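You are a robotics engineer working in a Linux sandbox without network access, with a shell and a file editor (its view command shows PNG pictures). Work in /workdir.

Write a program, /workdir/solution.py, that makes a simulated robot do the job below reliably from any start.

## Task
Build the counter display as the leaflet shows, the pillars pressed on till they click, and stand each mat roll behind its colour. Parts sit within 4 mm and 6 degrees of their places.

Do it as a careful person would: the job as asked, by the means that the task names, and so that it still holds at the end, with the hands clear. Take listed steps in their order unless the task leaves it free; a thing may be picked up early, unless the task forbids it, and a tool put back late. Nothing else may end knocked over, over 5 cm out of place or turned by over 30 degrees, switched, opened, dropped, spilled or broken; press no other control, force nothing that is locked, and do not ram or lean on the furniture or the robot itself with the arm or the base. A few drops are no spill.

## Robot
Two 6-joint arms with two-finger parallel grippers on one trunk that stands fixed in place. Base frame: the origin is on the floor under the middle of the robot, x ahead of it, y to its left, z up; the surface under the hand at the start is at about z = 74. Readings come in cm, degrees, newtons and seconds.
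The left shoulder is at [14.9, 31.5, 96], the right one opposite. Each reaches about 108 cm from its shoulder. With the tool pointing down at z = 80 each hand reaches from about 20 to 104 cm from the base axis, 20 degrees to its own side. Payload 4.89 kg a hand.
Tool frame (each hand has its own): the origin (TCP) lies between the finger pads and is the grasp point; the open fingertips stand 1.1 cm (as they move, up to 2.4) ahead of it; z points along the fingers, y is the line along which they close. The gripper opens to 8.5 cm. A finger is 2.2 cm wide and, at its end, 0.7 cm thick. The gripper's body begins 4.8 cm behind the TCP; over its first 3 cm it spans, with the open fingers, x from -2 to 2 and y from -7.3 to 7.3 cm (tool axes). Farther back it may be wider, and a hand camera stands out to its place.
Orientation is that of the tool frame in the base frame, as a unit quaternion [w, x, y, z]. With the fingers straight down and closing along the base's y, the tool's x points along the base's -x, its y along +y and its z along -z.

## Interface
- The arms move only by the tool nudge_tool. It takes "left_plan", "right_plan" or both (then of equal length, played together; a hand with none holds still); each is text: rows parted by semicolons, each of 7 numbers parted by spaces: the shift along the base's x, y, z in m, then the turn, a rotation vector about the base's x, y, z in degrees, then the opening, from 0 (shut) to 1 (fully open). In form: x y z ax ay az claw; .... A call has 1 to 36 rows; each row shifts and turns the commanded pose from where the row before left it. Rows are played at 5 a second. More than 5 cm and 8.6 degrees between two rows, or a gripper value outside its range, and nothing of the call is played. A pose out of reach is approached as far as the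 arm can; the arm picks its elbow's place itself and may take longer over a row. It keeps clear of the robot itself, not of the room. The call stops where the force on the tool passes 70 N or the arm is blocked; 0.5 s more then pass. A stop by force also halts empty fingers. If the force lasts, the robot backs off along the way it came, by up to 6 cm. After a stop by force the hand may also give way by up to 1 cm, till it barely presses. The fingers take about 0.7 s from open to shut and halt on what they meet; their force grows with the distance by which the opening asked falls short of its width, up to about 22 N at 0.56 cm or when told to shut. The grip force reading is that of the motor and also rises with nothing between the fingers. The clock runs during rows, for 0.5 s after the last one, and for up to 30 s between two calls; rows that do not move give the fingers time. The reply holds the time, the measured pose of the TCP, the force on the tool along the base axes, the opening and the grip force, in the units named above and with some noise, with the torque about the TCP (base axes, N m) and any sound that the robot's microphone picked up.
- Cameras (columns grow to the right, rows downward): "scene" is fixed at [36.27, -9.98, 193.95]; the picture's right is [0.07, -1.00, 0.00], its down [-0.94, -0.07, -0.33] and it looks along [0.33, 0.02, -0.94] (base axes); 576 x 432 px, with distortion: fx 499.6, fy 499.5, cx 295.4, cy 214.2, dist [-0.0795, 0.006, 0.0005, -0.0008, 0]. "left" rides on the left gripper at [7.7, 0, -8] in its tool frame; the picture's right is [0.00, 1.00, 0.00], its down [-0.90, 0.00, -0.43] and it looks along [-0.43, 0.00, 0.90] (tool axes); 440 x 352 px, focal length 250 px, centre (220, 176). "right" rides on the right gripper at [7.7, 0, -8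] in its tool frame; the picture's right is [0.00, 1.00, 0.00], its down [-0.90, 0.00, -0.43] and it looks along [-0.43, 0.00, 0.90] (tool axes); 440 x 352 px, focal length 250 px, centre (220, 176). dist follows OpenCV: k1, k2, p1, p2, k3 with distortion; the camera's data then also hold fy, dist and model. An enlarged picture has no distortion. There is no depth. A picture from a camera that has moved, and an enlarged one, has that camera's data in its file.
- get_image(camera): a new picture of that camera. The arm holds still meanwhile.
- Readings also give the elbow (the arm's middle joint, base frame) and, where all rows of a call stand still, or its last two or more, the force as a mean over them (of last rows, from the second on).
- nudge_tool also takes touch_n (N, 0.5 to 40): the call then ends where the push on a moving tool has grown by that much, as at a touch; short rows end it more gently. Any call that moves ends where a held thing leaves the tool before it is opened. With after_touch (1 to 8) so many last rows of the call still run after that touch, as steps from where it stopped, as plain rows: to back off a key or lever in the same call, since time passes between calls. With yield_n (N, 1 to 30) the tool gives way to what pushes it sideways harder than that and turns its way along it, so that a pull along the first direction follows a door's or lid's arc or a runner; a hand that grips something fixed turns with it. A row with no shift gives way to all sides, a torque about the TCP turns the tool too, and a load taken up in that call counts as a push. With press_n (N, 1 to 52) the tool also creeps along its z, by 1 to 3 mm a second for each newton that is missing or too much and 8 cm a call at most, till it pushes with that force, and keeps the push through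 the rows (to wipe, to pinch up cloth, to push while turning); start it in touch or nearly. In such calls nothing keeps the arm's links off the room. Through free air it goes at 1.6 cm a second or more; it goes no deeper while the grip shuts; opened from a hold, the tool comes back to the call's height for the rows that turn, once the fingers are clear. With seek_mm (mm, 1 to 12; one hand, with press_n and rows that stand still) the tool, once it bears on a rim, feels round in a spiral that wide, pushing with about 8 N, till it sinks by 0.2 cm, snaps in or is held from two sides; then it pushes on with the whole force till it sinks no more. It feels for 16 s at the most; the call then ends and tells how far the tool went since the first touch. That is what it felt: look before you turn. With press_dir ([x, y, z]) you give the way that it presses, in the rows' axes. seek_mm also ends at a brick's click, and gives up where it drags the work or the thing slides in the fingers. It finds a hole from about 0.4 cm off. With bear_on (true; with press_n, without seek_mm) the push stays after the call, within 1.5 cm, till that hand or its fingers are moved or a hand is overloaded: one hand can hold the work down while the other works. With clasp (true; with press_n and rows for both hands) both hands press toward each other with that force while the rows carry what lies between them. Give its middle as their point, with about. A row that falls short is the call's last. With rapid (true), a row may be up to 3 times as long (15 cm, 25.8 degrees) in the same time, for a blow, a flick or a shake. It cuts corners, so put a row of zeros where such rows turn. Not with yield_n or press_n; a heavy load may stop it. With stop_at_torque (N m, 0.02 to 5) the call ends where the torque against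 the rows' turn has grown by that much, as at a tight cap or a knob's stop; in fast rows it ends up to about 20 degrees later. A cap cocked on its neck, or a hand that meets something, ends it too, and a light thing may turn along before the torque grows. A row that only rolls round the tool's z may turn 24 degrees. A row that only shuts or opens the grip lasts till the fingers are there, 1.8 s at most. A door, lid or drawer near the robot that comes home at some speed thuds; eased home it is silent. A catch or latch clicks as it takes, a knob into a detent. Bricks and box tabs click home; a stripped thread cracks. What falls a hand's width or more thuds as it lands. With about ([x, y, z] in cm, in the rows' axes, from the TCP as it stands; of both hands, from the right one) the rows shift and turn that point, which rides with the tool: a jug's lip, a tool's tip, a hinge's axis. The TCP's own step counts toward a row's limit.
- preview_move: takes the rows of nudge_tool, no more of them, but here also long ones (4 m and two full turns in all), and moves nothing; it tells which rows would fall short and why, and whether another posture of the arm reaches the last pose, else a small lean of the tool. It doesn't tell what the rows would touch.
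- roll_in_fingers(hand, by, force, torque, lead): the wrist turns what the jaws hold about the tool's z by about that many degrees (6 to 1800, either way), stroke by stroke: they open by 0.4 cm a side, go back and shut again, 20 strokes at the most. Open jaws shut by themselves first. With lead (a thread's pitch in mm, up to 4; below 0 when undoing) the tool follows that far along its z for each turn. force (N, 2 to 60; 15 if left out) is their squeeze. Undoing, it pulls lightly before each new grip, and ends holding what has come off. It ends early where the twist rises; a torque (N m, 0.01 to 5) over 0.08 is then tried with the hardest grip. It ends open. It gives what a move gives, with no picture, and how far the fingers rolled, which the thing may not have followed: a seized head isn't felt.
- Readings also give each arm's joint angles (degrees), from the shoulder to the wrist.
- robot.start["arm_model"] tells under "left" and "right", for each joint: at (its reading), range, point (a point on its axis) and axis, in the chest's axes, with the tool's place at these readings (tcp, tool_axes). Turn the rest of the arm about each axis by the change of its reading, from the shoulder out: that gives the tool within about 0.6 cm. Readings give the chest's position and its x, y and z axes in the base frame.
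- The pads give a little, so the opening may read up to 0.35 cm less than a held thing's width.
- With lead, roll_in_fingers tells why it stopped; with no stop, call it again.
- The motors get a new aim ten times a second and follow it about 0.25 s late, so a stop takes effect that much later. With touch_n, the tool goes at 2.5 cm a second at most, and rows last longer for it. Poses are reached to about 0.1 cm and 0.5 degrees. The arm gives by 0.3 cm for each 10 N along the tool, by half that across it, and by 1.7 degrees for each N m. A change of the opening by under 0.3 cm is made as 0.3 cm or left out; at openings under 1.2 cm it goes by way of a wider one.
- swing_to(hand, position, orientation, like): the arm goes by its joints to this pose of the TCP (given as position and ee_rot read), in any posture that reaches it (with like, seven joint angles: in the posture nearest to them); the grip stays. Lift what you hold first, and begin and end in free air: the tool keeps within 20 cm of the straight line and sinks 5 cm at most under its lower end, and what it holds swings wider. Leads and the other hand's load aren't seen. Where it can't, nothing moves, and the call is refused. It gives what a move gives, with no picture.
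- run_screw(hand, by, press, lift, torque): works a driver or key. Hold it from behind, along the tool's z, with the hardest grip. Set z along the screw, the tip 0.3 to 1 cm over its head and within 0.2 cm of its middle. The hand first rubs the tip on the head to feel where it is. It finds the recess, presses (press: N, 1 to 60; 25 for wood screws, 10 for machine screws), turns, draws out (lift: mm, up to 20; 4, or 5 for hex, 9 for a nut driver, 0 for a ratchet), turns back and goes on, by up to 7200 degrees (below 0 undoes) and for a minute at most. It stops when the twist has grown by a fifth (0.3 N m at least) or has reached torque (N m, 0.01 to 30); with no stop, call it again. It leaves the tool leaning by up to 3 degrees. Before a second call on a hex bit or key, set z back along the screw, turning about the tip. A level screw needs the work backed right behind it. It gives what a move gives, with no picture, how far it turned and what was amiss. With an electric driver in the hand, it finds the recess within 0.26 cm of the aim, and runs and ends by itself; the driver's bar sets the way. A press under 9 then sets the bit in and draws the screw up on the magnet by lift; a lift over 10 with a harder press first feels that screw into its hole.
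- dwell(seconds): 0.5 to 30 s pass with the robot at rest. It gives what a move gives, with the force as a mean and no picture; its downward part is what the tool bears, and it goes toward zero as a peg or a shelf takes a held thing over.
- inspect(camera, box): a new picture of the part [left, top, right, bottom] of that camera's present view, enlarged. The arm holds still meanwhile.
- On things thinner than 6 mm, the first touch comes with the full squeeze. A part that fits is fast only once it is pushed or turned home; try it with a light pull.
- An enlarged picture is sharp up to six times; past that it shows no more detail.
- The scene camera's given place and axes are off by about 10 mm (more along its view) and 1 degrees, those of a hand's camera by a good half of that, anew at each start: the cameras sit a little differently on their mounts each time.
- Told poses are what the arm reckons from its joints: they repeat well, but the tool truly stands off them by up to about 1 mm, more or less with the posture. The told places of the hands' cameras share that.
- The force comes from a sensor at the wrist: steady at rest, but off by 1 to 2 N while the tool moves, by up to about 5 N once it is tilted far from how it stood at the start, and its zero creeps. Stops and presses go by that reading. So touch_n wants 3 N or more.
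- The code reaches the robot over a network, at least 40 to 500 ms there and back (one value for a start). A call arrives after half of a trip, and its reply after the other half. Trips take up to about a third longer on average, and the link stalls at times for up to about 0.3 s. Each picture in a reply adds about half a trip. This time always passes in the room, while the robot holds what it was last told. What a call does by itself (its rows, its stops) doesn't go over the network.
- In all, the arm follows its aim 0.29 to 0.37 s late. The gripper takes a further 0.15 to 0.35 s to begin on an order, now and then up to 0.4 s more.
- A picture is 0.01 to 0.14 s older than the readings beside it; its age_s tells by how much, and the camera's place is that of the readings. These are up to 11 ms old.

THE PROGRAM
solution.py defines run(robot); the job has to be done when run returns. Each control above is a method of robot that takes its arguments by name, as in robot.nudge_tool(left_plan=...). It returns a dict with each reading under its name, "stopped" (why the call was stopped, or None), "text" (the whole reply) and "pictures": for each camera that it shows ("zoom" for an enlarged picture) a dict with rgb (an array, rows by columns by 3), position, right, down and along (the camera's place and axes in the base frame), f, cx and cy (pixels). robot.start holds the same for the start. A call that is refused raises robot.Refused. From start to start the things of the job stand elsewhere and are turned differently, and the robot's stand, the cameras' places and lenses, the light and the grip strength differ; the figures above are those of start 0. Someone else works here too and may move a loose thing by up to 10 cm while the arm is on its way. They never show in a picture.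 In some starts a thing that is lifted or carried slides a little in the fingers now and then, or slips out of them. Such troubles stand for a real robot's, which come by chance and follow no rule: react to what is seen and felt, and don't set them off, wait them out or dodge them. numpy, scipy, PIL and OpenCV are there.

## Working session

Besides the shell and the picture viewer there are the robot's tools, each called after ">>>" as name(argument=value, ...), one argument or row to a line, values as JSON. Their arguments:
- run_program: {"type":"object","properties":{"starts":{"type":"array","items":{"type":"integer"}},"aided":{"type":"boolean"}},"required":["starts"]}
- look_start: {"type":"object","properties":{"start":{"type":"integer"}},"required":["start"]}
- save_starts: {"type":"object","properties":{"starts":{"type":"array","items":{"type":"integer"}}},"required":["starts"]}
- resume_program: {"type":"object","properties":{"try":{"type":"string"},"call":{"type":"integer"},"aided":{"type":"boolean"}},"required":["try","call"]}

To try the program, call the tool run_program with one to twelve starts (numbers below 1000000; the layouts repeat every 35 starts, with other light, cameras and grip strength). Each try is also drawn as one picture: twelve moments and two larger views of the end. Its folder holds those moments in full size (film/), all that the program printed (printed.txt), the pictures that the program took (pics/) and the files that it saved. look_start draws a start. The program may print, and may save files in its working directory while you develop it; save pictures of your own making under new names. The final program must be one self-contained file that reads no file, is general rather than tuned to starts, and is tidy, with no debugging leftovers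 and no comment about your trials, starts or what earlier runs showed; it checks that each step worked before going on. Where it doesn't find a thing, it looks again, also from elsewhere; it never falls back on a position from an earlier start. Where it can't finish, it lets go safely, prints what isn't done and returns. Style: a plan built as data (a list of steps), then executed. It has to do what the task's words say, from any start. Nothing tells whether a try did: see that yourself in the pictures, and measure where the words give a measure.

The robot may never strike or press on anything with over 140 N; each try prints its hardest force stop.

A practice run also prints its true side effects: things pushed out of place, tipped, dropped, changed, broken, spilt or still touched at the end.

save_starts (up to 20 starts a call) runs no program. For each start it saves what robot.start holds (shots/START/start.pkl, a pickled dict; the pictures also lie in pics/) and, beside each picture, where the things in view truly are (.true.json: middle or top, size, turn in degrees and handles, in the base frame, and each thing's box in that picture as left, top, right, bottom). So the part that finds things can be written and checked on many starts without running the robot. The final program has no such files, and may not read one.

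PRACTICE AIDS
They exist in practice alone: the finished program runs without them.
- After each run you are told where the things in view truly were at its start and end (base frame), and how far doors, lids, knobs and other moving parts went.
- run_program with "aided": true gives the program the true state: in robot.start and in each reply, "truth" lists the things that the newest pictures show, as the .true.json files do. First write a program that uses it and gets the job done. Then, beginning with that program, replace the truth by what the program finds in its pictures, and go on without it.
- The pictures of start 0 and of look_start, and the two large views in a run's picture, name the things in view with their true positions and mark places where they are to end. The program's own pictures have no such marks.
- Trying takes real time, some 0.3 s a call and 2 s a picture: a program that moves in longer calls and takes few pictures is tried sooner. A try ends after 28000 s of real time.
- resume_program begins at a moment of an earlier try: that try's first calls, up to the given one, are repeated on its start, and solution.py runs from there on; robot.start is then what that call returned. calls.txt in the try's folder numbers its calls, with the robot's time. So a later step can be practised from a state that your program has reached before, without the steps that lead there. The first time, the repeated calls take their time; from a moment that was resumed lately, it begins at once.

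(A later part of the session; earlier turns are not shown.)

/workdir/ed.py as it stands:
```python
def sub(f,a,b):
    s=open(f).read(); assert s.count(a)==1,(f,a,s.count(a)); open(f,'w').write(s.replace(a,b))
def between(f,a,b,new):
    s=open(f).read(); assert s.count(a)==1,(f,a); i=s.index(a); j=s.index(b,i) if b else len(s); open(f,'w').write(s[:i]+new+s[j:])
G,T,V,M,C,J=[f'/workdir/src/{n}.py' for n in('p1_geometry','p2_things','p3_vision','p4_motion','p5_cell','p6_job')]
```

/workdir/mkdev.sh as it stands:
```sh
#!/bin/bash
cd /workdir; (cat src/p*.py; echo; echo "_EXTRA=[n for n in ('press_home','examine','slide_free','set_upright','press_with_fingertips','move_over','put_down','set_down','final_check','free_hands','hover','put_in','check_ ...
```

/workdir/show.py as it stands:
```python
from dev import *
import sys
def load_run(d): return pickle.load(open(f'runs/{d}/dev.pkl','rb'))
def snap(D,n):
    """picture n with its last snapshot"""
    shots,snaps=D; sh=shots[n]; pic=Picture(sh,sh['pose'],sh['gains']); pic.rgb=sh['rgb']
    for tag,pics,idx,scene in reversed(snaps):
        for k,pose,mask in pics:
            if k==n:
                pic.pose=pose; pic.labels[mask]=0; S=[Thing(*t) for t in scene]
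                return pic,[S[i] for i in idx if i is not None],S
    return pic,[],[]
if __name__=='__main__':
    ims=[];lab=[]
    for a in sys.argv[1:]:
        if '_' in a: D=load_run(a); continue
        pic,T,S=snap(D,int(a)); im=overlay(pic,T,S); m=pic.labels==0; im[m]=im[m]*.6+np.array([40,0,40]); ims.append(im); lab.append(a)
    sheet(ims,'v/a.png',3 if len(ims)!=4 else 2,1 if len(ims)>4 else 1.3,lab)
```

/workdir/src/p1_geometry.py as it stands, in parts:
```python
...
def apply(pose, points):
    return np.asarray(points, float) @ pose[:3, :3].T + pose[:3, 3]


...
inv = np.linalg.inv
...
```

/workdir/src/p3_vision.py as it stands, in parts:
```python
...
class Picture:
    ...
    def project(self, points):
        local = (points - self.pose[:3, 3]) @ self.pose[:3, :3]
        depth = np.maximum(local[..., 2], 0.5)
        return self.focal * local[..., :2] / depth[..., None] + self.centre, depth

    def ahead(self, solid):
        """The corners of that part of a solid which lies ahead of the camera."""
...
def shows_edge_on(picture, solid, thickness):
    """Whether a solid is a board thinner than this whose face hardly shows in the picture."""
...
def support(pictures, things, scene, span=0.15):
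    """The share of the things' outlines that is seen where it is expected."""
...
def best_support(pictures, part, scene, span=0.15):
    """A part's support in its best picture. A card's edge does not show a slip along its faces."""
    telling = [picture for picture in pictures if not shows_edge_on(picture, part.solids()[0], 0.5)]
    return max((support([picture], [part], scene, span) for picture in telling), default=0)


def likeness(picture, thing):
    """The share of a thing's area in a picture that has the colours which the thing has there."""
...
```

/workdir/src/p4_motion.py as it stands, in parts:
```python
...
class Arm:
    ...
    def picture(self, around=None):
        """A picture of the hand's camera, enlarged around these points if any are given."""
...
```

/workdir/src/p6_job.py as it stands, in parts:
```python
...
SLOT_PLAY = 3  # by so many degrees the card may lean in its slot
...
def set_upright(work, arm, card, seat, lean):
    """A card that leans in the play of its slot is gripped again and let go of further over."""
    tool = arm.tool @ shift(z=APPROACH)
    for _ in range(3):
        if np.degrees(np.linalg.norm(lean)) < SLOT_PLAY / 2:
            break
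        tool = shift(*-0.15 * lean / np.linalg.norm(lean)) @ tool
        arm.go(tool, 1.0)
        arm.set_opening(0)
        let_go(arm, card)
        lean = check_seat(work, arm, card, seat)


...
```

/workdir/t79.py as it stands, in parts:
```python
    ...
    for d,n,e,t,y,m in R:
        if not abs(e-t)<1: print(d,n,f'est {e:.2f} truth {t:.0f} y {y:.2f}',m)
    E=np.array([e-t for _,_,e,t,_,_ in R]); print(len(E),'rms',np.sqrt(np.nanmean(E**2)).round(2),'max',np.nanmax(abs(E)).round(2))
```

```bash
cd /workdir && python3 sm.py 043; sed -n '/STEP the header/,$p' runs/043_start150/log.txt | cut -c1-215 | head -24; sed -n '/STEP the header/,$p' runs/043_start151/log.txt | cut -c1-215 | head -12
```

```text
start83 P1:L15 P2:R30 P3:L15 P4:R45 do:R-15 br:L20 fr:L20 bp:L20 fp:L20 bp:L20 fp:L20 hc:L20 617.2s  | pill0.13/0x4 deck0.10/0x1 roll0.22/0x6 card0.09/0x1 
start141 P1:R15 P2:R15 P3:R15 P4:L45 do:R0L30(moved) bp:L30 bp:L20 fp:L20 br:L20 fp:L20 fr:L20 hc:L55 626.4s  | pill0.10/0x4 deck0.10/0x1 roll0.20/0x6 card0.11/0x1 
start142 P1:L15 P2:R15 P3:R15 P4:R45(seek) do:R-0 br:L20 fr:L20 bp:L20 fp:L20 bp:L20 fp:L20 hc:L55 575.9s  | pill0.14/0x4 deck0.00/0x1 roll0.14/0x6 card0.00/0x1 
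start143 P1:R15 P2:L15 P3:R15 P4:R15 do:R0 fp:R20 fp:R20 fr:R20 bp:L20 bp:L20 br:L20 hc:L55 565.3s  | pill0.14/0x4 deck0.14/0x1 roll0.14/0x6 card0.20/0x1 
start144 P1:R15 P2:R15 P3:R15 P4:R45 do:R-0 br:R20 fr:L20 bp:L20 fp:L20 bp:R20 fp:L20 hc:L20 573.8s  | pill0.15/0x4 deck0.00/0x1 roll0.19/0x6 card0.06/0x1 
start145 P1:L15(seek) P2:R15 P3:L45 P4:L45 do:R-0 fr:L20 br:L20 fp:L20 bp:L20 fp:L20 bp:L20 hc:L55 604.7s  | pill0.10/0x4 deck0.10/0x1 roll0.10/0x6 card0.18/0x1 
start146 P1:L15 P2:R15 P3:L15 P4:R15 do:R-0 br:R20 bp:R20 fr:L20 bp:R20 fp:L20 fp:L20 hc:L-40 625.4s  | pill0.13/0x4 deck0.10/0x1 roll0.25/0x6 card0.20/0x1 
start147 P1:R30 P2:R15 P3:R15 P4:R45 do:R15 fp:R20 bp:L20 fp:L20 bp:L20 fr:L20 br:L20 hc:L20 591.8s  | pill0.08/0x4 deck0.00/0x1 roll0.21/0x6 card0.10/0x1 
start148 P1:L15 P2:R15 P3:L15 P4:L15 do:R-0x0 do:R15 fp:L20 bp:L20 fp:L20 bp:L20 fr:R20 br:L20 hc:L20 708.1s  | pill0.08/0x4 deck0.10/0x1 roll0.21/0x6 card0.10/0x1 
start149 P1:L30 P2:L30 P3:L15 P4:L45 do:R0L0(moved) fp:L20 bp:L20 fp:L20 bp:L20 fr:L20 br:L20 hc:L55 703.3s  | pill0.08/0x4 deck0.00/0x1 roll0.19/0x6 card0.10/0x1 
start150 P1:R30 P2:R15 P3:R45 P4:L45 do:R0 fp:R20 bp:L30 fp:L20 bp:L20 fr:L20 br:L20 hc:L20x12(! the card does not go in) hc: 810.9s  | pill0.10/0x4 deck0.00/0x1 roll0.21/0x6 card0.11/0x1 
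start151 P1:L30 P2:R30x0 P2:R45 P3:L45 P4:R45x0 P4:R55 do:R15(slid0.7/1) fp:R20 bp:L20 fp:L20 bp:L20 fr:R20 br:L20 hc:L55x0(! the card is not where it was) hc:L55 932.2s  | pill0.14/0x4 deck0.00/0x1 roll0.16/0x6 card0.10/0x1 
 513.9 #221 STEP the header card in its slot
 519.6 #222   PICK card left grip 23 tilt 20 at [92.83 32.87 75.60] cost 0.2
 525.8 #224    settle card True pic 55 moved [-.05 0 0] sup 0.76 err [-.12 -.02 0] yaw 0.2 tilt 0.0/0
 530.2 #226    . l 5 None   p [92.87, 33.01, 88.54] F [-1.1, -0.2, 0.1] gap 6.01
 551.2 #234   sight True pic 56 inhand [-.09 0 -.08] [.06 .19 .02] sup 0.79 carrier [-.01 .48] 0.32 sup 0.95 err [-.09 .03 .10] yaw 0.5 tilt 0.3/0 | err [.06 .43 0] yaw -0.3
 554.2 #237   sight True pic 58 inhand [.03 .01 -.01] [0 -.03 .02] sup 0.73 carrier [.07 .01] 0.12 sup 0.94 err [-.03 .01 .18] yaw 0.5 tilt 0.2/0 | err [.12 .44 0] yaw -0.2
 558.2 #239   . l 6    p [84.99, 0.01, 97.41] F [-0.5, -0.6, 1.5] gap 0.39
 559.7 #242   sight True pic 60 inhand [-.04 .01 .14] [0 .32 .01] sup 0.79 carrier [-.10 -.37] -0.25 sup 0.95 err [-.05 .01 .02] yaw -0.1 tilt 0.5/0 | err [.02 .08 0] yaw -0.4
 562.1 #245   sight True pic 62 inhand [.02 -.02 -.16] [0 0 -.03] sup 0.78 carrier [.08 .35] 0.24 sup 0.95 err [-.12 0 .14] yaw 0.5 tilt 0.3/0 | err [.11 .42 0] yaw -0.2
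 564.6 #248   sight True pic 64 inhand [.02 .01 -.01] [.02 -.02 .05] sup 0.75 carrier [0 .03] 0.05 sup 0.96 err [-.11 .03 .20] yaw -0.1 tilt 0.4/1 | err [.11 .45 0] yaw -0.1
 568.6 #250   . l 6    p [84.95, 0.01, 97.43] F [-1.0, -0.5, 1.2] gap 0.39
 570.0 #253   sight True pic 66 inhand [.01 -.01 .01] [-.02 .14 -.04] sup 0.76 carrier [.02 -.02] 0.03 sup 0.95 err [-.07 -.02 .15] yaw -0.0 tilt 0.3/0 | err [.02 .42 0] yaw -0.1
 575.2 #256   . l 6    p [85.08, 0.26, 97.4] F [-0.6, -0.1, 1.5] gap 0.39
 576.7 #259   sight True pic 68 inhand [-.05 .01 .17] [-.06 .27 -.01] sup 0.82 carrier [-.07 -.42] -0.24 sup 0.96 err [.01 .05 -.03] yaw 0.1 tilt 0.5/0 | err [-.05 .01 0] yaw -0.3
 579.1 #262   sight True pic 70 inhand [0 .01 -.17] [.09 .09 .04] sup 0.77 carrier [.06 .46] 0.12 sup 0.94 err [-.12 .07 .21] yaw -0.5 tilt 0.3/0 | err [0 .46 0] yaw -0.2
 581.6 #265   sight True pic 72 inhand [.04 0 -.02] [-.01 -.05 0] sup 0.77 carrier [.02 .01] 0.14 sup 0.95 err [-.14 .07 .18] yaw -0.5 tilt 0.2/0 | err [.02 .47 0] yaw -0.1
 586.9 #268   . l 6    p [84.81, -0.23, 97.39] F [-0.7, -0.4, 1.6] gap 0.39
 588.3 #271   sight True pic 74 inhand [-.03 0 .02] [.04 .06 .02] sup 0.78 carrier [.03 0] -0.03 sup 0.95 err [-.09 0 .13] yaw -0.1 tilt 0.3/0 | err [.05 .47 0] yaw -0.1
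 590.8 #274   sight True pic 76 inhand [0 0 -.01] [-.02 .09 -.02] sup 0.74 carrier [-.01 -.01] -0.12 sup 0.95 err [-.13 .04 .11] yaw -0.0 tilt 0.2/0 | err [.04 .46 0] yaw -0.2
 596.0 #277   . l 6    p [84.84, 0.28, 97.39] F [-0.7, -0.4, 2.1] gap 0.39
 597.5 #280   sight True pic 78 inhand [-.04 0 .17] [-.08 .54 -.02] sup 0.81 carrier [-.06 -.45] -0.15 sup 0.95 err [-.03 .08 .02] yaw -0.0 tilt 1.0/1 | err [-.03 .02 0] yaw -0.4
 599.8 #283   sight True pic 80 inhand [-.02 0 -.22] [.07 .12 .02] sup 0.77 carrier [.06 .43] 0.16 sup 0.95 err [-.11 -.04 .18] yaw 0.4 tilt 0.3/0 | err [.03 .45 0] yaw -0.2
 602.5 #286   sight True pic 82 inhand [.04 .01 .19] [0 -.10 0] sup 0.77 carrier [-.05 -.41] -0.16 sup 0.95 err [-.03 .05 .02] yaw -0.0 tilt 0.4/0 | err [-.02 .04 0] yaw -0.4
 604.8 #289   sight True pic 84 inhand [-.03 0 -.13] [.04 .08 .04] sup 0.81 carrier [.07 .38] 0.34 sup 0.92 err [-.04 0 .15] yaw 0.4 tilt 0.4/0 | err [.06 .43 0] yaw -0.0
 756.0 #276 STEP the header card in its slot
 762.4 #277   PICK card left grip 25 tilt 55 at [101.98 29.49 75.60] cost 8.7
 769.0 #279    settle card False pic 71 moved [0 0 0] sup 0.43 err [-.02 -.11 0] yaw -0.8 tilt 0.0/0
 769.0 #279    !! pick_up Trouble the card is not where it was
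 769.0 #279 free_hands -> 
 819.5 #294  LOCATE True base* 0.43 pill* 0.53 pill* 0.47 pill* 0.55 pill* 0.69 deck* 0.96 purp* 0.71 purp* 0.70 pink* 0.76 pink* 0.78 red * 0.75 red * 0.80 leaf 0.90 card 0.81 roll 0.97
 819.5 #294 STEP the header card in its slot
 826.2 #295   PICK card left grip 25 tilt 55 at [101.99 29.51 75.60] cost 8.8
 832.6 #297    settle card True pic 78 moved [-.01 .05 0] sup 0.60 err [-.02 -.04 0] yaw -0.9 tilt 0.0/0
 837.6 #299    . l 5 None   p [101.81, 28.86, 89.45] F [-1.3, 1.1, -0.7] gap 6.05
 859.0 #307   sight True pic 79 inhand [.14 -.01 -.09] [-.08 .23 -.04] sup 0.91 carrier [-.09 -.09] -0.07 sup 0.96 err [-.01 -.13 -.05] yaw -0.1 tilt 0.1/0 | err [.01 -.14 0] yaw -0.3
 862.4 #310   sight True pic 81 inhand [-.01 0 .02] [.02 -.02 -.03] sup 0.91 carrier [.03 .03] -0.01 sup 0.96 err [.05 -.09 .04] yaw -0.1 tilt 0.1/0 | err [.04 -.11 0] yaw -0.3
```

```bash
cd /workdir && python3 show.py 043_start150 58 59 60 61 043_start151 71 78
```

```text
(no output)
```

View /workdir/v/a.png

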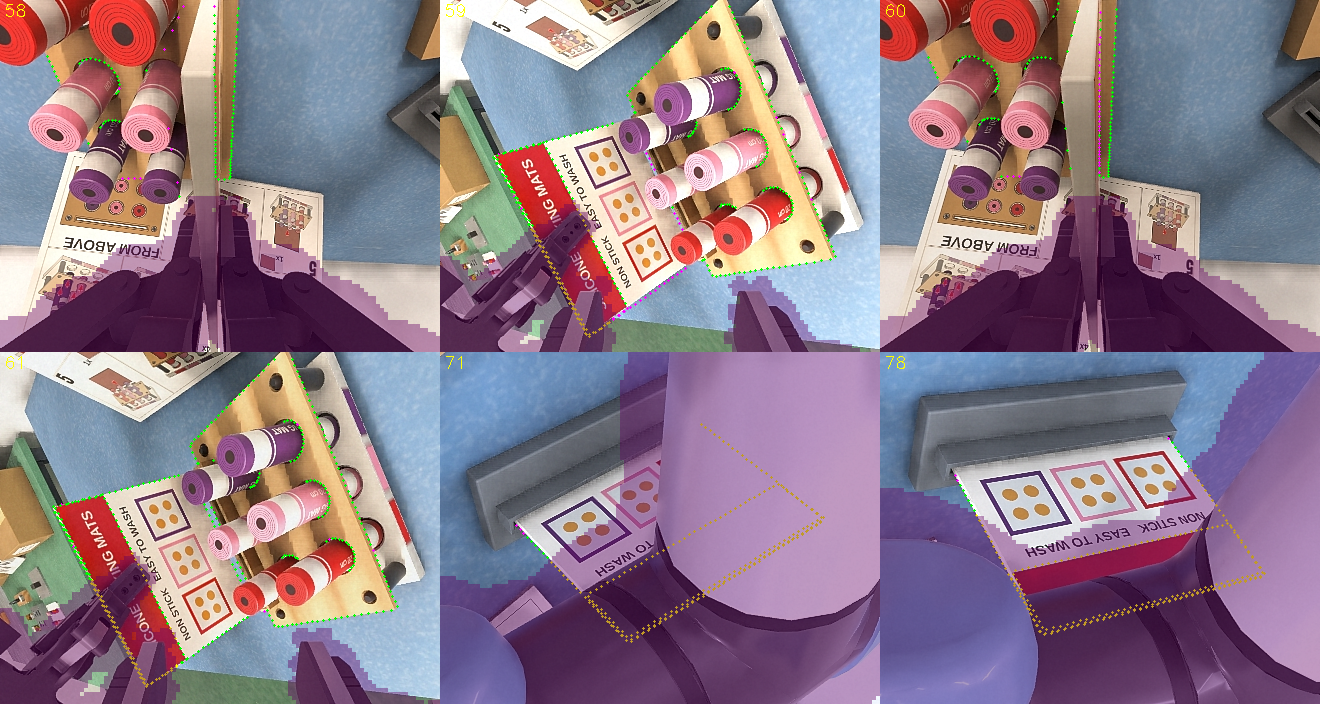

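```bash
cd /workdir && cp src_042/*.py src/ && python3 - <<'E'
from ed import *
between(V,'def shows_edge_on(picture, solid, thickness):','    pixels = picture.project(corners)[0]\n    first','''def shows_edge_on(picture, solid):
    """Whether a solid is a thin board whose face hardly shows in the picture."""
    eye = apply(inv(solid.pose), picture.pose[:3, 3])
    away = np.linalg.norm(eye)
    facing = abs(eye[solid.half.argmin()]) / away
    breadth = 2 * np.median(solid.half) * facing * picture.focal / away
    return not solid.is_rod and solid.half.min() < 0.25 and (facing < 0.2 or breadth < 6)


def outline(picture, solid):
    """Points on a solid's outline and the outward directions there in the picture."""
    corners = picture.ahead(solid)
    if not len(corners) or shows_edge_on(picture, solid):
        return np.zeros((0, 3)), np.zeros((0, 2))
''')
between(V,'def best_support(','def likeness(','''def best_support(pictures, part, scene, span=0.15):
    return max(support([picture], [part], scene, span) for picture in pictures)


''')
E
R=038,039,040,041,042,043; sed -i 's/if not abs(e-t)<1:/if not abs(e-t)<1.2 or abs(t)>2:/' t79.py; python3 t79.py $R; python3 t81.py $R
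```

```text
038_start54 65 est -1.42 truth 0 y 0.00 
038_start73 56 est 3.42 truth 3 y 0.31 
038_start73 56 est 3.31 truth 3 y 0.31 
038_start73 56 est 3.70 truth 3 y 0.31 
038_start80 74 est 3.18 truth 3 y 0.42 
038_start80 74 est 3.24 truth 3 y 0.42 
038_start80 74 est 2.70 truth 3 y 0.42 
038_start80 76 est 3.19 truth 3 y 0.42 
038_start80 76 est 2.78 truth 3 y 0.42 
038_start80 76 est 3.66 truth 3 y 0.42 
039_start83 63 est 0.39 truth 2 y 0.21 
039_start85 55 est 1.72 truth -0 y -0.02 
041_start94 91 est -1.33 truth 0 y 0.07 
041_start94 91 est -1.41 truth 0 y 0.07 
041_start94 95 est 0.44 truth 2 y 0.19 
041_start94 95 est 0.58 truth 2 y 0.19 
041_start94 95 est 0.74 truth 2 y 0.19 
042_start123 56 est 2.44 truth 3 y 0.33 
042_start123 56 est 2.40 truth 3 y 0.33 
042_start123 56 est 2.56 truth 3 y 0.33 
042_start128 59 est 3.11 truth 3 y 0.44 
042_start128 59 est 2.52 truth 3 y 0.44 
042_start128 59 est 3.44 truth 3 y 0.44 
042_start141 76 est -1.41 truth 0 y 0.06 
042_start94 60 est 1.51 truth 0 y 0.07 
043_start145 63 est -1.92 truth -0 y -0.10 
237 rms 0.53 max 1.92
708 rms [0.06 0.07 0.05] max [0.22 0.3  0.3 ] own [0. 0. 0.] watch [0.44 0.68 0.83] ok 1.0
[('041_start114', 56, array([ 0.15,  0.27, -0.27])), ('041_start119', 57, array([ 0.15,  0.3 , -0.3 ]))]
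```

```bash
cd /workdir && python3 - <<'E'
from ed import *
sub(J,"< SLOT_PLAY / 2:","< SLOT_PLAY * 2 / 3:")
E
./mkdev.sh; diff -r src src_041 | grep -c '^[<>]'; diff src/p2_things.py src_041/p2_things.py; cp -r src src_044
```

```text
53
96c96
<     + [block(16.87, 0.02, 10.48, 14.93, RED | PINK, y) for y in (-0.2, 0.2)],
---
>     + [block(17, 0.02, 10.5, 15, RED | PINK, y) for y in (-0.2, 0.2)],
```

>>> run_program(
  starts=[150,94,152,153,154,155,156,157,158,159,160,161],
  aided=true,
)

```text
start 150: the program ran to its end; ended at 644 s after 273 calls; force stops 0; side effects: none; picture: runs/044_start150/film.png
truly, at the start (base frame, cm): display base middle [85.3, -6.1, 75.5], turned 5.0 degrees; mat roll middle [77.6, 28.5, 82.1], turned 74.0 degrees; mat roll middle [73.4, 21.5, 82.1], turned 124.0 degrees; header card middle [92.9, 32.9, 83.1], turned -119.0 degrees; mat roll middle [70.5, 32.8, 82.1], turned -76.0 degrees; mat roll middle [79.0, 22.9, 82.1], turned 174.0 degrees; hole deck middle [84.9, -34.7, 75.3], turned 62.0 degrees; mat roll middle [76.2, 34.2, 82.1], turned -26.0 degrees; mat roll middle [71.9, 27.1, 82.1], turned 24.0 degrees; pillar middle [66.7, -14.5, 75.0], turned -165.0 degrees; pillar middle [61.3, -19.5, 77.5], turned -73.0 degrees; pillar middle [67.9, -26.1, 75.0], turned 134.0 degrees; pillar middle [61.6, -28.4, 77.5], turned -84.0 degrees
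truly, at the end (base frame, cm): display base middle [85.3, -6.1, 75.5], turned 5.0 degrees; mat roll middle [79.9, -10.8, 82.7], turned 48.0 degrees; mat roll middle [79.3, -4.9, 82.7], turned 84.0 degrees; header card middle [84.8, -0.5, 90.1], turned -176.0 degrees; mat roll middle [85.6, -10.4, 82.7], turned -101.0 degrees; mat roll middle [85.1, -4.6, 82.7], turned -107.0 degrees; hole deck middle [85.3, -6.1, 83.3], turned 4.0 degrees; mat roll middle [91.3, -9.8, 82.7], turned 68.0 degrees; mat roll middle [90.8, -4.1, 82.7], turned 14.0 degrees; pillar middle [75.4, -12.7, 79.6], turned 154.0 degrees; pillar middle [96.1, -11.0, 79.6], turned -83.0 degrees; pillar middle [74.4, -1.3, 79.6], turned -161.0 degrees; pillar middle [95.1, 0.4, 79.6], turned -65.0 degrees
The display is built.

start 94: the program ran to its end; ended at 605 s after 259 calls; force stops 0; side effects: none; picture: runs/044_start94/film.png
truly, at the start (base frame, cm): display base middle [80.2, 0.3, 75.5], turned -104.0 degrees; mat roll middle [83.0, 28.3, 82.1], turned 60.0 degrees; mat roll middle [77.1, 22.5, 82.1], turned 110.0 degrees; header card middle [96.4, 27.1, 83.1], turned -104.0 degrees; mat roll middle [77.2, 34.1, 82.1], turned -90.0 degrees; mat roll middle [82.9, 22.5, 82.1], turned 160.0 degrees; hole deck middle [87.3, -36.5, 75.3], turned 82.0 degrees; mat roll middle [83.0, 34.1, 82.1], turned -40.0 degrees; mat roll middle [77.2, 28.3, 82.1], turned 10.0 degrees; pillar middle [75.2, -16.6, 75.0], turned 12.0 degrees; pillar middle [75.0, -28.2, 77.5], turned -108.0 degrees; pillar middle [66.8, -13.7, 77.5], turned -109.0 degrees; pillar middle [63.6, -33.3, 75.0], turned 24.0 degrees
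truly, at the end (base frame, cm): display base middle [80.1, 0.2, 75.5], turned -105.0 degrees; mat roll middle [77.5, 7.0, 82.7], turned 0.0 degrees; mat roll middle [83.1, 5.4, 82.7], turned 5.0 degrees; header card middle [85.7, -1.2, 90.1], turned 75.0 degrees; mat roll middle [81.9, -0.2, 82.7], turned -105.0 degrees; mat roll middle [76.1, 1.2, 82.7], turned 55.0 degrees; hole deck middle [80.2, 0.2, 83.3], turned -105.0 degrees; mat roll middle [80.2, -5.7, 82.7], turned 64.0 degrees; mat roll middle [74.6, -4.3, 82.7], turned -20.0 degrees; pillar middle [72.0, -8.4, 79.6], turned -166.0 degrees; pillar middle [77.2, 11.7, 79.6], turned -77.0 degrees; pillar middle [88.3, 8.9, 79.6], turned -94.0 degrees; pillar middle [83.0, -11.3, 79.6], turned -165.0 degrees
The display is built.

start 152: the program ran to its end; ended at 597 s after 258 calls; force stops 0; side effects: none; picture: runs/044_start152/film.png
truly, at the start (base frame, cm): display base middle [86.7, 2.4, 75.5], turned -7.0 degrees; mat roll middle [79.8, 30.5, 82.1], turned 79.0 degrees; mat roll middle [76.2, 23.1, 82.1], turned 129.0 degrees; header card middle [97.8, 26.2, 83.1], turned -79.0 degrees; mat roll middle [72.5, 34.1, 82.1], turned -71.0 degrees; mat roll middle [81.7, 25.0, 82.1], turned 179.0 degrees; hole deck middle [93.1, -22.7, 75.3], turned 3.0 degrees; mat roll middle [78.0, 36.0, 82.1], turned -21.0 degrees; mat roll middle [74.3, 28.6, 82.1], turned 29.0 degrees; pillar middle [67.6, -10.9, 77.5], turned -108.0 degrees; pillar middle [74.2, -16.7, 75.0], turned -41.0 degrees; pillar middle [66.0, -25.1, 77.5], turned -90.0 degrees; pillar middle [76.3, -32.8, 77.5], turned -99.0 degrees; roll holder middle [77.1, 29.6, 75.6], turned -71.0 degrees; card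 holder middle [97.8, 26.2, 75.7], turned -79.0 degrees
truly, at the end (base frame, cm): display base middle [86.6, 2.4, 75.5], turned -7.0 degrees; mat roll middle [80.3, -1.0, 82.7], turned 56.0 degrees; mat roll middle [80.9, 4.7, 82.7], turned 77.0 degrees; header card middle [87.4, 8.1, 90.1], turned -7.0 degrees; mat roll middle [86.0, -1.7, 82.7], turned -90.0 degrees; mat roll middle [86.8, 4.0, 82.7], turned 62.0 degrees; hole deck middle [86.6, 2.4, 83.3], turned -7.0 degrees; mat roll middle [91.7, -2.5, 82.7], turned 77.0 degrees; mat roll middle [92.5, 3.3, 82.7], turned 21.0 degrees; pillar middle [97.6, 6.7, 79.6], turned -76.0 degrees; pillar middle [75.6, -1.9, 79.6], turned -157.0 degrees; pillar middle [77.0, 9.4, 79.6], turned -67.0 degrees; pillar middle [96.2, -4.6, 79.6], turned -91.0 degrees
The display is built.

start 153: the program ran to its end; ended at 623 s after 249 calls; force stops 0; side effects: none; picture: runs/044_start153/film.png
truly, at the start (base frame, cm): display base middle [85.5, 5.1, 75.5], turned -176.0 degrees; mat roll middle [84.8, 27.3, 82.1], turned 63.0 degrees; mat roll middle [79.3, 21.2, 82.1], turned 113.0 degrees; header card middle [96.4, 32.2, 83.1], turned -82.0 degrees; mat roll middle [78.7, 32.7, 82.1], turned -87.0 degrees; mat roll middle [85.1, 21.5, 82.1], turned 163.0 degrees; hole deck middle [89.8, -26.6, 75.3], turned -117.0 degrees; mat roll middle [84.4, 33.1, 82.1], turned -37.0 degrees; mat roll middle [79.0, 27.0, 82.1], turned 13.0 degrees; pillar middle [73.9, -8.7, 77.5], turned -78.0 degrees; pillar middle [67.6, -16.6, 77.5], turned -103.0 degrees; pillar middle [73.3, -22.1, 75.0], turned -92.0 degrees; pillar middle [66.4, -26.8, 77.5], turned -65.0 degrees
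truly, at the end (base frame, cm): display base middle [85.5, 5.1, 75.5], turned -176.0 degrees; mat roll middle [91.0, 9.8, 82.7], turned 142.0 degrees; mat roll middle [91.4, 4.0, 82.7], turned 58.0 degrees; header card middle [86.0, -0.5, 90.1], turned 5.0 degrees; mat roll middle [85.1, 9.3, 82.7], turned -82.0 degrees; mat roll middle [85.6, 3.6, 82.7], turned 152.0 degrees; hole deck middle [85.5, 5.1, 83.3], turned -176.0 degrees; mat roll middle [79.3, 9.0, 82.7], turned -77.0 degrees; mat roll middle [79.8, 3.2, 82.7], turned -12.0 degrees; pillar middle [95.4, 11.6, 79.6], turned -58.0 degrees; pillar middle [74.7, 10.0, 79.6], turned -83.0 degrees; pillar middle [75.6, -1.4, 79.6], turned -160.0 degrees; pillar middle [96.3, 0.2, 79.6], turned -47.0 degrees
The display is built.

start 154: the program ran to its end; ended at 736 s after 293 calls; force stops 0; side effects: none; picture: runs/044_start154/film.png
truly, at the start (base frame, cm): display base middle [88.9, -9.0, 75.5], turned -18.0 degrees; mat roll middle [81.0, 21.5, 82.1], turned 81.0 degrees; mat roll middle [77.6, 14.0, 82.1], turned 131.0 degrees; header card middle [96.9, 13.7, 83.1], turned -84.0 degrees; mat roll middle [73.5, 24.9, 82.1], turned -69.0 degrees; mat roll middle [83.0, 16.1, 82.1], turned -179.0 degrees; hole deck middle [90.8, -38.5, 75.3], turned 60.0 degrees; mat roll middle [79.0, 26.9, 82.1], turned -19.0 degrees; mat roll middle [75.6, 19.5, 82.1], turned 31.0 degrees; pillar middle [69.4, -14.7, 75.0], turned -126.0 degrees; pillar middle [73.0, -32.6, 77.5], turned -122.0 degrees; pillar middle [72.4, -24.4, 77.5], turned -118.0 degrees; pillar middle [68.2, -42.8, 75.0], turned 1.0 degrees
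truly, at the end (base frame, cm): display base middle [88.8, -9.0, 75.5], turned -18.0 degrees; mat roll middle [83.8, -5.6, 82.7], turned 23.0 degrees; mat roll middle [81.8, -11.1, 82.7], turned 113.0 degrees; header card middle [90.5, -3.5, 90.1], turned -18.0 degrees; mat roll middle [87.4, -12.9, 82.7], turned -88.0 degrees; mat roll middle [89.2, -7.3, 82.7], turned 145.0 degrees; hole deck middle [88.8, -9.0, 83.3], turned -18.0 degrees; mat roll middle [94.8, -9.1, 82.7], turned 53.0 degrees; mat roll middle [92.9, -14.7, 82.7], turned -32.0 degrees; pillar middle [77.1, -11.2, 79.6], turned 148.0 degrees; pillar middle [100.4, -6.8, 79.6], turned -103.0 degrees; pillar middle [96.9, -17.6, 79.6], turned -106.0 degrees; pillar middle [80.6, -0.4, 79.6], turned -154.0 degrees
pillar 1 on its stud: the pillar has slipped out of the fingers
The display is built.

start 155: the program ran to its end; ended at 575 s after 263 calls; force stops 0; side effects: none; picture: runs/044_start155/film.png
truly, at the start (base frame, cm): display base middle [82.6, -10.2, 75.5], turned -14.0 degrees; mat roll middle [81.5, 17.3, 82.1], turned 94.0 degrees; mat roll middle [80.0, 9.2, 82.1], turned 144.0 degrees; header card middle [98.2, 23.8, 83.1], turned -102.0 degrees; mat roll middle [73.5, 18.8, 82.1], turned -56.0 degrees; mat roll middle [84.8, 12.5, 82.1], turned -166.0 degrees; hole deck middle [88.9, -43.9, 75.3], turned 7.0 degrees; mat roll middle [78.2, 22.1, 82.1], turned -6.0 degrees; mat roll middle [76.7, 14.0, 82.1], turned 44.0 degrees; pillar middle [77.9, -26.4, 75.0], turned 29.0 degrees; pillar middle [68.0, -24.9, 77.5], turned -100.0 degrees; pillar middle [68.5, -38.0, 77.5], turned -72.0 degrees; pillar middle [84.6, -30.9, 77.5], turned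 -71.0 degrees
truly, at the end (base frame, cm): display base middle [82.5, -10.2, 75.5], turned -14.0 degrees; mat roll middle [77.3, -7.1, 82.7], turned 51.0 degrees; mat roll middle [76.0, -12.8, 82.7], turned 131.0 degrees; header card middle [83.9, -4.6, 90.1], turned 166.0 degrees; mat roll middle [81.6, -14.1, 82.7], turned -69.0 degrees; mat roll middle [83.0, -8.5, 82.7], turned -134.0 degrees; hole deck middle [82.6, -10.1, 83.3], turned -14.0 degrees; mat roll middle [88.5, -9.9, 82.7], turned 40.0 degrees; mat roll middle [87.3, -15.6, 82.7], turned 76.0 degrees; pillar middle [71.1, -13.3, 79.6], turned -165.0 degrees; pillar middle [91.3, -18.2, 79.6], turned -98.0 degrees; pillar middle [73.8, -2.2, 79.6], turned -41.0 degrees; pillar middle [94.0, -7.1, 79.6], turned -54.0 degrees
The display is built.

start 156: the program ran to its end; ended at 601 s after 252 calls; force stops 0; side effects: none; picture: runs/044_start156/film.png
truly, at the start (base frame, cm): display base middle [79.1, 6.1, 75.5], turned -25.0 degrees; mat roll middle [78.3, 33.5, 82.1], turned 44.0 degrees; mat roll middle [71.1, 29.6, 82.1], turned 94.0 degrees; header card middle [98.6, 36.9, 83.1], turned -123.0 degrees; mat roll middle [74.4, 40.7, 82.1], turned -106.0 degrees; mat roll middle [76.6, 27.9, 82.1], turned 144.0 degrees; hole deck middle [78.6, -25.3, 75.3], turned -91.0 degrees; mat roll middle [79.9, 39.1, 82.1], turned -56.0 degrees; mat roll middle [72.7, 35.1, 82.1], turned -6.0 degrees; pillar middle [61.2, -1.8, 77.5], turned -89.0 degrees; pillar middle [66.3, -16.0, 77.5], turned -125.0 degrees; pillar middle [63.2, -22.3, 77.5], turned -76.0 degrees; pillar middle [67.4, -21.6, 77.5], turned -70.0 degrees; roll holder middle [75.5, 34.3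, 75.6], turned -106.0 degrees; card holder middle [98.6, 36.9, 75.7], turned -123.0 degrees
truly, at the end (base frame, cm): display base middle [79.1, 6.1, 75.5], turned -25.0 degrees; mat roll middle [74.6, 9.9, 82.7], turned -26.0 degrees; mat roll middle [72.1, 4.6, 82.7], turned 69.0 degrees; header card middle [81.5, 11.3, 90.1], turned 155.0 degrees; mat roll middle [77.3, 2.2, 82.7], turned -146.0 degrees; mat roll middle [79.8, 7.5, 82.7], turned -47.0 degrees; hole deck middle [79.2, 6.1, 83.3], turned -25.0 degrees; mat roll middle [85.0, 5.1, 82.7], turned 40.0 degrees; mat roll middle [82.7, -0.1, 82.7], turned -62.0 degrees; pillar middle [90.9, 6.9, 79.6], turned -69.0 degrees; pillar middle [86.2, -3.5, 79.6], turned -119.0 degrees; pillar middle [72.1, 15.6, 79.6], turned -40.0 degrees; pillar middle [67.3, 5.3, 79.6], turned -65.0 degrees
The display is built.

start 157: the program ran to its end; ended at 647 s after 267 calls; force stops 0; side effects: none; picture: runs/044_start157/film.png
truly, at the start (base frame, cm): display base middle [82.0, 0.0, 75.5], turned -90.0 degrees; mat roll middle [85.9, 28.3, 82.1], turned 78.0 degrees; mat roll middle [82.1, 21.0, 82.1], turned 128.0 degrees; header card middle [106.9, 27.5, 83.1], turned -84.0 degrees; mat roll middle [78.6, 32.1, 82.1], turned -72.0 degrees; mat roll middle [87.7, 22.8, 82.1], turned 178.0 degrees; hole deck middle [87.9, -30.6, 75.3], turned -106.0 degrees; mat roll middle [84.1, 33.8, 82.1], turned -22.0 degrees; mat roll middle [80.4, 26.5, 82.1], turned 28.0 degrees; pillar middle [69.7, -5.8, 75.0], turned 129.0 degrees; pillar middle [72.1, -16.5, 75.0], turned -152.0 degrees; pillar middle [71.9, -28.2, 75.0], turned -175.0 degrees; pillar middle [69.7, -34.0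, 77.5], turned -81.0 degrees; roll holder middle [83.1, 27.4, 75.6], turned -72.0 degrees
truly, at the end (base frame, cm): display base middle [81.9, 0.0, 75.5], turned -90.0 degrees; mat roll middle [77.8, 6.0, 82.7], turned 33.0 degrees; mat roll middle [83.5, 5.8, 82.7], turned 82.0 degrees; header card middle [87.6, 0.1, 90.1], turned -90.0 degrees; mat roll middle [83.4, 0.0, 82.7], turned -88.0 degrees; mat roll middle [77.7, 0.2, 82.7], turned -167.0 degrees; hole deck middle [81.9, 0.1, 83.3], turned -90.0 degrees; mat roll middle [83.4, -5.6, 82.7], turned 67.0 degrees; mat roll middle [77.6, -5.7, 82.7], turned 28.0 degrees; pillar middle [76.3, 10.5, 79.6], turned -150.0 degrees; pillar middle [87.6, -10.4, 79.6], turned 151.0 degrees; pillar middle [76.2, -10.3, 79.6], turned 149.0 degrees; pillar middle [87.7, 10.4, 79.6], turned -51.0 degrees
The display is built.

start 158: the program ran to its end; ended at 620 s after 273 calls; force stops 0; side effects: none; picture: runs/044_start158/film.png
truly, at the start (base frame, cm): display base middle [87.5, -4.7, 75.5], turned 84.0 degrees; mat roll middle [83.2, 23.2, 82.1], turned 30.0 degrees; mat roll middle [75.3, 21.1, 82.1], turned 80.0 degrees; header card middle [104.0, 26.7, 83.1], turned -84.0 degrees; mat roll middle [81.1, 31.1, 82.1], turned -120.0 degrees; mat roll middle [80.3, 18.2, 82.1], turned 130.0 degrees; hole deck middle [96.2, -39.1, 75.3], turned -108.0 degrees; mat roll middle [86.1, 28.2, 82.1], turned -70.0 degrees; mat roll middle [78.2, 26.1, 82.1], turned -20.0 degrees; pillar middle [82.8, -20.6, 77.5], turned -105.0 degrees; pillar middle [72.5, -23.8, 77.5], turned -97.0 degrees; pillar middle [78.4, -32.8, 77.5], turned -83.0 degrees; pillar middle [73.2, -39.3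, 77.5], turned -116.0 degrees
truly, at the end (base frame, cm): display base middle [87.4, -4.8, 75.5], turned 84.0 degrees; mat roll middle [85.1, -10.3, 82.7], turned -21.0 degrees; mat roll middle [90.8, -11.0, 82.7], turned 74.0 degrees; header card middle [81.7, -4.1, 90.1], turned -96.0 degrees; mat roll middle [85.9, -4.5, 82.7], turned -171.0 degrees; mat roll middle [91.6, -5.1, 82.7], turned 169.0 degrees; hole deck middle [87.4, -4.7, 83.3], turned 84.0 degrees; mat roll middle [86.5, 1.3, 82.7], turned -121.0 degrees; mat roll middle [92.1, 0.5, 82.7], turned -86.0 degrees; pillar middle [91.9, -15.8, 79.6], turned -97.0 degrees; pillar middle [94.3, 4.9, 79.6], turned -89.0 degrees; pillar middle [82.9, 6.2, 79.6], turned -59.0 degrees; pillar middle [80.6, -14.5, 79.6], turned -93.0 degrees
The display is built.

start 159: the program ran to its end; ended at 549 s after 254 calls; force stops 0; side effects: none; picture: runs/044_start159/film.png
truly, at the start (base frame, cm): display base middle [77.9, -12.9, 75.5], turned -177.0 degrees; mat roll middle [76.1, 13.1, 82.1], turned 46.0 degrees; mat roll middle [69.1, 8.9, 82.1], turned 96.0 degrees; header card middle [94.5, 11.4, 83.1], turned -87.0 degrees; mat roll middle [71.9, 20.1, 82.1], turned -104.0 degrees; mat roll middle [74.7, 7.4, 82.1], turned 146.0 degrees; hole deck middle [83.8, -40.3, 75.3], turned -161.0 degrees; mat roll middle [77.6, 18.7, 82.1], turned -54.0 degrees; mat roll middle [70.5, 14.5, 82.1], turned -4.0 degrees; pillar middle [63.9, -26.4, 77.5], turned -97.0 degrees; pillar middle [67.0, -32.8, 77.5], turned -105.0 degrees; pillar middle [73.7, -25.2, 77.5], turned -101.0 degrees; pillar middle [66.1, -46.1, 77.5], turned -56.0 degrees; roll holder middle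 [73.3, 13.8, 75.6], turned -104.0 degrees
truly, at the end (base frame, cm): display base middle [77.9, -12.9, 75.5], turned -177.0 degrees; mat roll middle [83.6, -14.1, 82.7], turned 69.0 degrees; header card middle [78.1, -18.6, 90.1], turned 3.0 degrees; mat roll middle [77.4, -8.7, 82.7], turned -86.0 degrees; mat roll middle [77.8, -14.3, 82.7], turned 134.0 degrees; hole deck middle [77.8, -12.9, 83.3], turned -177.0 degrees; mat roll middle [71.7, -8.9, 82.7], turned -82.0 degrees; mat roll middle [72.0, -14.7, 82.7], turned -16.0 degrees; pillar middle [88.6, -18.0, 79.6], turned -94.0 degrees; pillar middle [67.8, -19.1, 79.6], turned -101.0 degrees; pillar middle [67.2, -7.8, 79.6], turned -82.0 degrees
The display is built.

start 160: the program ran to its end; ended at 788 s after 287 calls; force stops 0; side effects: none; picture: runs/044_start160/film.png
truly, at the start (base frame, cm): display base middle [81.2, 11.0, 75.5], turned -107.0 degrees; mat roll middle [79.9, 40.3, 82.1], turned 75.0 degrees; mat roll middle [75.8, 33.2, 82.1], turned 125.0 degrees; header card middle [92.5, 39.7, 83.1], turned -89.0 degrees; mat roll middle [72.8, 44.4, 82.1], turned -75.0 degrees; mat roll middle [81.4, 34.7, 82.1], turned 175.0 degrees; hole deck middle [86.6, -21.0, 75.3], turned -79.0 degrees; mat roll middle [78.4, 45.9, 82.1], turned -25.0 degrees; mat roll middle [74.3, 38.8, 82.1], turned 25.0 degrees; pillar middle [66.2, 3.7, 75.0], turned -83.0 degrees; pillar middle [67.2, -9.7, 77.5], turned -53.0 degrees; pillar middle [66.5, -15.7, 75.0], turned 117.0 degrees; pillar middle [63.6, -25.4, 75.0], turned -10.0 degrees
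truly, at the end (base frame, cm): display base middle [81.2, 10.9, 75.5], turned -107.0 degrees; mat roll middle [78.9, 17.8, 82.7], turned -3.0 degrees; mat roll middle [84.5, 16.1, 82.7], turned 2.0 degrees; header card middle [86.5, 9.2, 90.1], turned -107.0 degrees; mat roll middle [82.7, 10.5, 82.7], turned -107.0 degrees; mat roll middle [77.2, 12.3, 82.7], turned 53.0 degrees; hole deck middle [81.1, 10.9, 83.3], turned -107.0 degrees; mat roll middle [80.9, 4.8, 82.7], turned 77.0 degrees; mat roll middle [75.3, 6.8, 82.7], turned -8.0 degrees; pillar middle [72.6, 2.7, 79.6], turned -134.0 degrees; pillar middle [89.7, 19.2, 79.6], turned -25.0 degrees; pillar middle [83.5, -0.7, 79.6], turned -169.0 degrees; pillar middle [78.8, 22.6, 79.6], turned -153.0 degrees
pillar 4 on its stud: the pillar is not where it was
The display is built.

start 161: the program ran to its end; ended at 584 s after 262 calls; force stops 0; side effects: none; picture: runs/044_start161/film.png
truly, at the start (base frame, cm): display base middle [79.0, -6.3, 75.5], turned -169.0 degrees; mat roll middle [71.0, 16.6, 82.1], turned 69.0 degrees; mat roll middle [66.1, 10.0, 82.1], turned 119.0 degrees; header card middle [86.2, 25.2, 83.1], turned -106.0 degrees; mat roll middle [64.4, 21.4, 82.1], turned -81.0 degrees; mat roll middle [71.8, 10.8, 82.1], turned 169.0 degrees; hole deck middle [82.3, -31.5, 75.3], turned -85.0 degrees; mat roll middle [70.1, 22.3, 82.1], turned -31.0 degrees; mat roll middle [65.2, 15.7, 82.1], turned 19.0 degrees; pillar middle [64.0, -22.9, 77.5], turned -92.0 degrees; pillar middle [68.9, -22.3, 77.5], turned -76.0 degrees; pillar middle [69.7, -36.9, 75.0], turned 82.0 degrees; pillar middle [64.0, -31.4, 75.0], turned 143.0 degrees; roll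 holder middle [68.1, 16.1, 75.6], turned -81.0 degrees; card holder middle [86.2, 25.2, 75.7], turned -106.0 degrees
truly, at the end (base frame, cm): display base middle [79.0, -6.3, 75.5], turned -169.0 degrees; mat roll middle [84.0, -1.2, 82.7], turned 155.0 degrees; mat roll middle [85.0, -6.7, 82.7], turned 69.0 degrees; header card middle [80.2, -11.9, 90.1], turned -169.0 degrees; mat roll middle [78.2, -2.2, 82.7], turned -86.0 degrees; mat roll middle [79.4, -8.0, 82.7], turned 164.0 degrees; hole deck middle [79.1, -6.3, 83.3], turned -169.0 degrees; mat roll middle [72.5, -3.3, 82.7], turned -66.0 degrees; mat roll middle [73.6, -8.9, 82.7], turned -1.0 degrees; pillar middle [88.2, 1.2, 79.6], turned -66.0 degrees; pillar middle [90.3, -10.0, 79.6], turned -65.0 degrees; pillar middle [69.9, -13.9, 79.6], turned -169.0 degrees; pillar middle [67.8, -2.7, 79.6], turned -154.0 degrees
The display is built.
```

```bash
cd /workdir; python3 sm.py 044; grep -h "FINAL" runs/044_*/log.txt | awk '{print NF}' | sort | uniq -c
```

```text
start94 P1:L15 P2:R15 P3:R45(seek) P4:R65 do:R-0 bp:L20 bp:L20 br:L20 fp:L20 fp:L20 fr:L20 hc:L-55 605.2s  | pill0.14/0x4 deck0.10/0x1 roll0.25/0x6 card0.12/0x1 
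start150 P1:R30 P2:R15 P3:R45 P4:L45(gone) do:R0 fp:L30 bp:R20 fp:L20 bp:L20 fr:L20 br:L20 hc:L20 644.3s  | pill0.15/0x4 deck0.00/0x1 roll0.17/0x6 card0.08/0x1 
start152 P1:L30 P2:R30 P3:R15 P4:R45 do:R30 fp:L20 bp:L20 fp:L20 bp:L20 fr:L20 br:L20 hc:L40 596.9s  | pill0.10/0x4 deck0.00/0x1 roll0.15/0x6 card0.11/0x1 
start153 P1:L15 P2:R30 P3:L15 P4:R45 do:R-15 br:L20 fr:L20 bp:L20 fp:L20 bp:L20 fp:L20 hc:L20 623.3s  | pill0.13/0x4 deck0.00/0x1 roll0.17/0x6 card0.13/0x1 
start154 P1:R30x0 P1:R45(seek) P2:R15 P3:R45 P4:L45 do:R15 fp:R20 bp:L45 fp:R20 bp:R20 fr:R20 br:L20 hc:L40 736.3s  | pill0.09/0x4 deck0.00/0x1 roll0.21/0x6 card0.10/0x1 
start155 P1:R15 P2:R15 P3:R15 P4:R65 do:R0 fp:R20 bp:L30 fp:R20 bp:L20 fr:L20 br:L20 hc:L55 574.9s  | pill0.12/0x4 deck0.14/0x1 roll0.21/0x6 card0.07/0x1 
start156 P1:L15 P2:L15 P3:R15 P4:L15 do:R15 fp:L20 bp:L20 fp:L20 bp:L20 fr:L20 br:L20 hc:L20 600.8s  | pill0.10/0x4 deck0.10/0x1 roll0.15/0x6 card0.04/0x1 
start157 P1:R30 P2:R45 P3:L45 P4:L45 do:R-15 bp:L20 bp:L20 fp:L20 br:L20 fp:L20 fr:L20 hc:L55 647.0s  | pill0.15/0x4 deck0.10/0x1 roll0.22/0x6 card0.10/0x1 
start158 P1:L15 P2:R15 P3:R15 P4:R15 do:R-45R-0(moved) fr:R20 fp:R30 fp:L30 br:L20 bp:L20 bp:L20 hc:L55 620.1s  | pill0.16/0x4 deck0.10/0x1 roll0.19/0x6 card0.11/0x1 
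start159 P1:R15 P2:R15 P3:R15 P4:R15 do:R-0 br:R20 fr:R20 bp:L20 fp:L20 bp:L20 fp:L20 hc:L40 549.4s  | pill0.12/0x4 deck0.10/0x1 roll0.28/0x6 card0.10/0x1 
start160 P1:L15 P2:R45 P3:R45(seek) P4:L45x0(! the pillar is not where it was) P4:R45 do:R-30 bp:L20 bp:L20 br:L20 fp:L20 fp:L20 fr:L20 hc:L0 787.5s  | pill0.14/0x4 deck0.10/0x1 roll0.29/0x6 card0.15/0x1 
start161 P1:L15 P2:R15 P3:R45 P4:R45 do:R-0 br:R20 fr:L20 bp:L20 fp:L20 bp:L20 fp:L20 hc:L20 584.0s  | pill0.12/0x4 deck0.10/0x1 roll0.17/0x6 card0.11/0x1 
     12 27
```

```bash
cd /workdir && sed -n '/STEP pillar 4/,/STEP the deck/p' runs/044_start150/log.txt | cut -c1-230; for r in 041 042 043 044; do for d in runs/${r}_*; do sed -n '1,/STEP the .* roll/p' $d/log.txt | grep "sight" | sed -E 's/.*carrier \[[^]]*\] [-0-9.]+ sup ([0-9.]+).*/\1/'; done; done | sort -n | head -12 | tr '\n' ' '
```

```text
 205.1 #81  STEP pillar 4 on its stud
 210.8 #83     settle pillar True pic 22 moved [0 0 0] sup 0.90 err [-.06 .02 0] tilt 90.0/90
 210.8 #83    examine -> 
 224.0 #85    PICK pillar left grip 10 tilt 45 at [70.06 -13.53 75] cost 0.3
 224.0 #86     settle pillar True pic 23 moved [.09 .05 0] sup 0.95 err [.04 .08 0] tilt 90.0/90
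 228.4 #88     . l 5 None   p [64.55, -14.94, 76.65] F [-1.5, -0.1, 0.7] gap 3.85
 238.9 #93    sight True pic 24 inhand [-.01 -.03 -.02] [-.46 .02 .45] sup 0.90 carrier [.27 0] -0.19 sup 0.61 err [-.01 .02 .04] tilt 0.8/1 | err [.31 -.08 0] yaw -0.3
 241.4 #95    sight True pic 25 inhand [.02 0 .04] [.07 .02 -.07] sup 0.91 carrier [-.50 .04] 0.10 sup 0.47 err [0 0 .01] tilt 0.3/0 | err [-.19 -.04 0] yaw -0.2
 243.5 #97    sight False pic 26 inhand [0 0 -.03] [-.02 .02 0] sup 0.89 carrier [0 0] 0.00 sup 0.43 err [.06 -.04 .03] tilt 0.2/0 | err [-.19 -.04 0] yaw -0.2
 246.9 #100   settle base True pic 27 moved [.29 -.01 0] sup 0.77 err [.10 -.06 0] yaw -0.2 tilt 0.0/0
 250.0 #102   sight True pic 29 inhand [-.02 0 0] [.02 .01 .02] sup 0.90 carrier [.18 0] -0.06 sup 0.60 err [.07 -.01 .01] tilt 0.2/0 | err [.28 -.05 0] yaw -0.3
 254.6 #104   . l 9    p [74.03, -11.97, 81.97] F [-0.3, 0.7, 1.6] gap 1.95
 256.6 #105   . l 20  heard snap p [73.92, -11.97, 81.81] F [-4.4, 1.2, 3.5] gap 2.0
 256.6 #105  press_home -> True
 261.9 #108 STEP the deck on the pillars
0.43 0.46 0.47 0.55 0.58 0.60 0.61 0.61 0.62 0.62 0.63 0.63 
```

```bash
cd /workdir && python3 show.py 044_start150 24 25 29; for r in 041 042 043 044; do for d in runs/${r}_*; do sed -n '1,/STEP the deck/p' $d/log.txt | grep "sight" | sed -E "s/.*pic ([0-9]+) .*carrier \[[^]]*\] [-0-9.]+ sup ([0-9.]+).*\| (.*)/\2 ${d#runs/} \1 \3/"; done; done | sort -n | head -14
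```

```text
0.43 044_start150 26 err [-.19 -.04 0] yaw -0.2
0.46 042_start80 25 err [.02 -.05 0] yaw 0.0
0.47 044_start150 25 err [-.19 -.04 0] yaw -0.2
0.55 042_start80 21 err [.02 .11 0] yaw 0.3
0.60 044_start150 29 err [.28 -.05 0] yaw -0.3
0.61 044_start150 24 err [.31 -.08 0] yaw -0.3
0.62 042_start80 20 err [0 .10 0] yaw 0.2
0.63 043_start150 20 err [-.01 -.07 0] yaw -0.0
0.63 043_start150 23 err [.04 -.01 0] yaw -0.1
0.63 044_start150 21 err [-.06 -.08 0] yaw -0.1
0.64 042_start80 24 err [.05 -.07 0] yaw 0.2
0.77 044_start152 19 err [.11 .14 0] yaw -0.5
0.81 041_start118 22 err [.04 0 0] yaw -0.4
0.83 041_start118 17 err [-.04 .04 0] yaw 0.4
```

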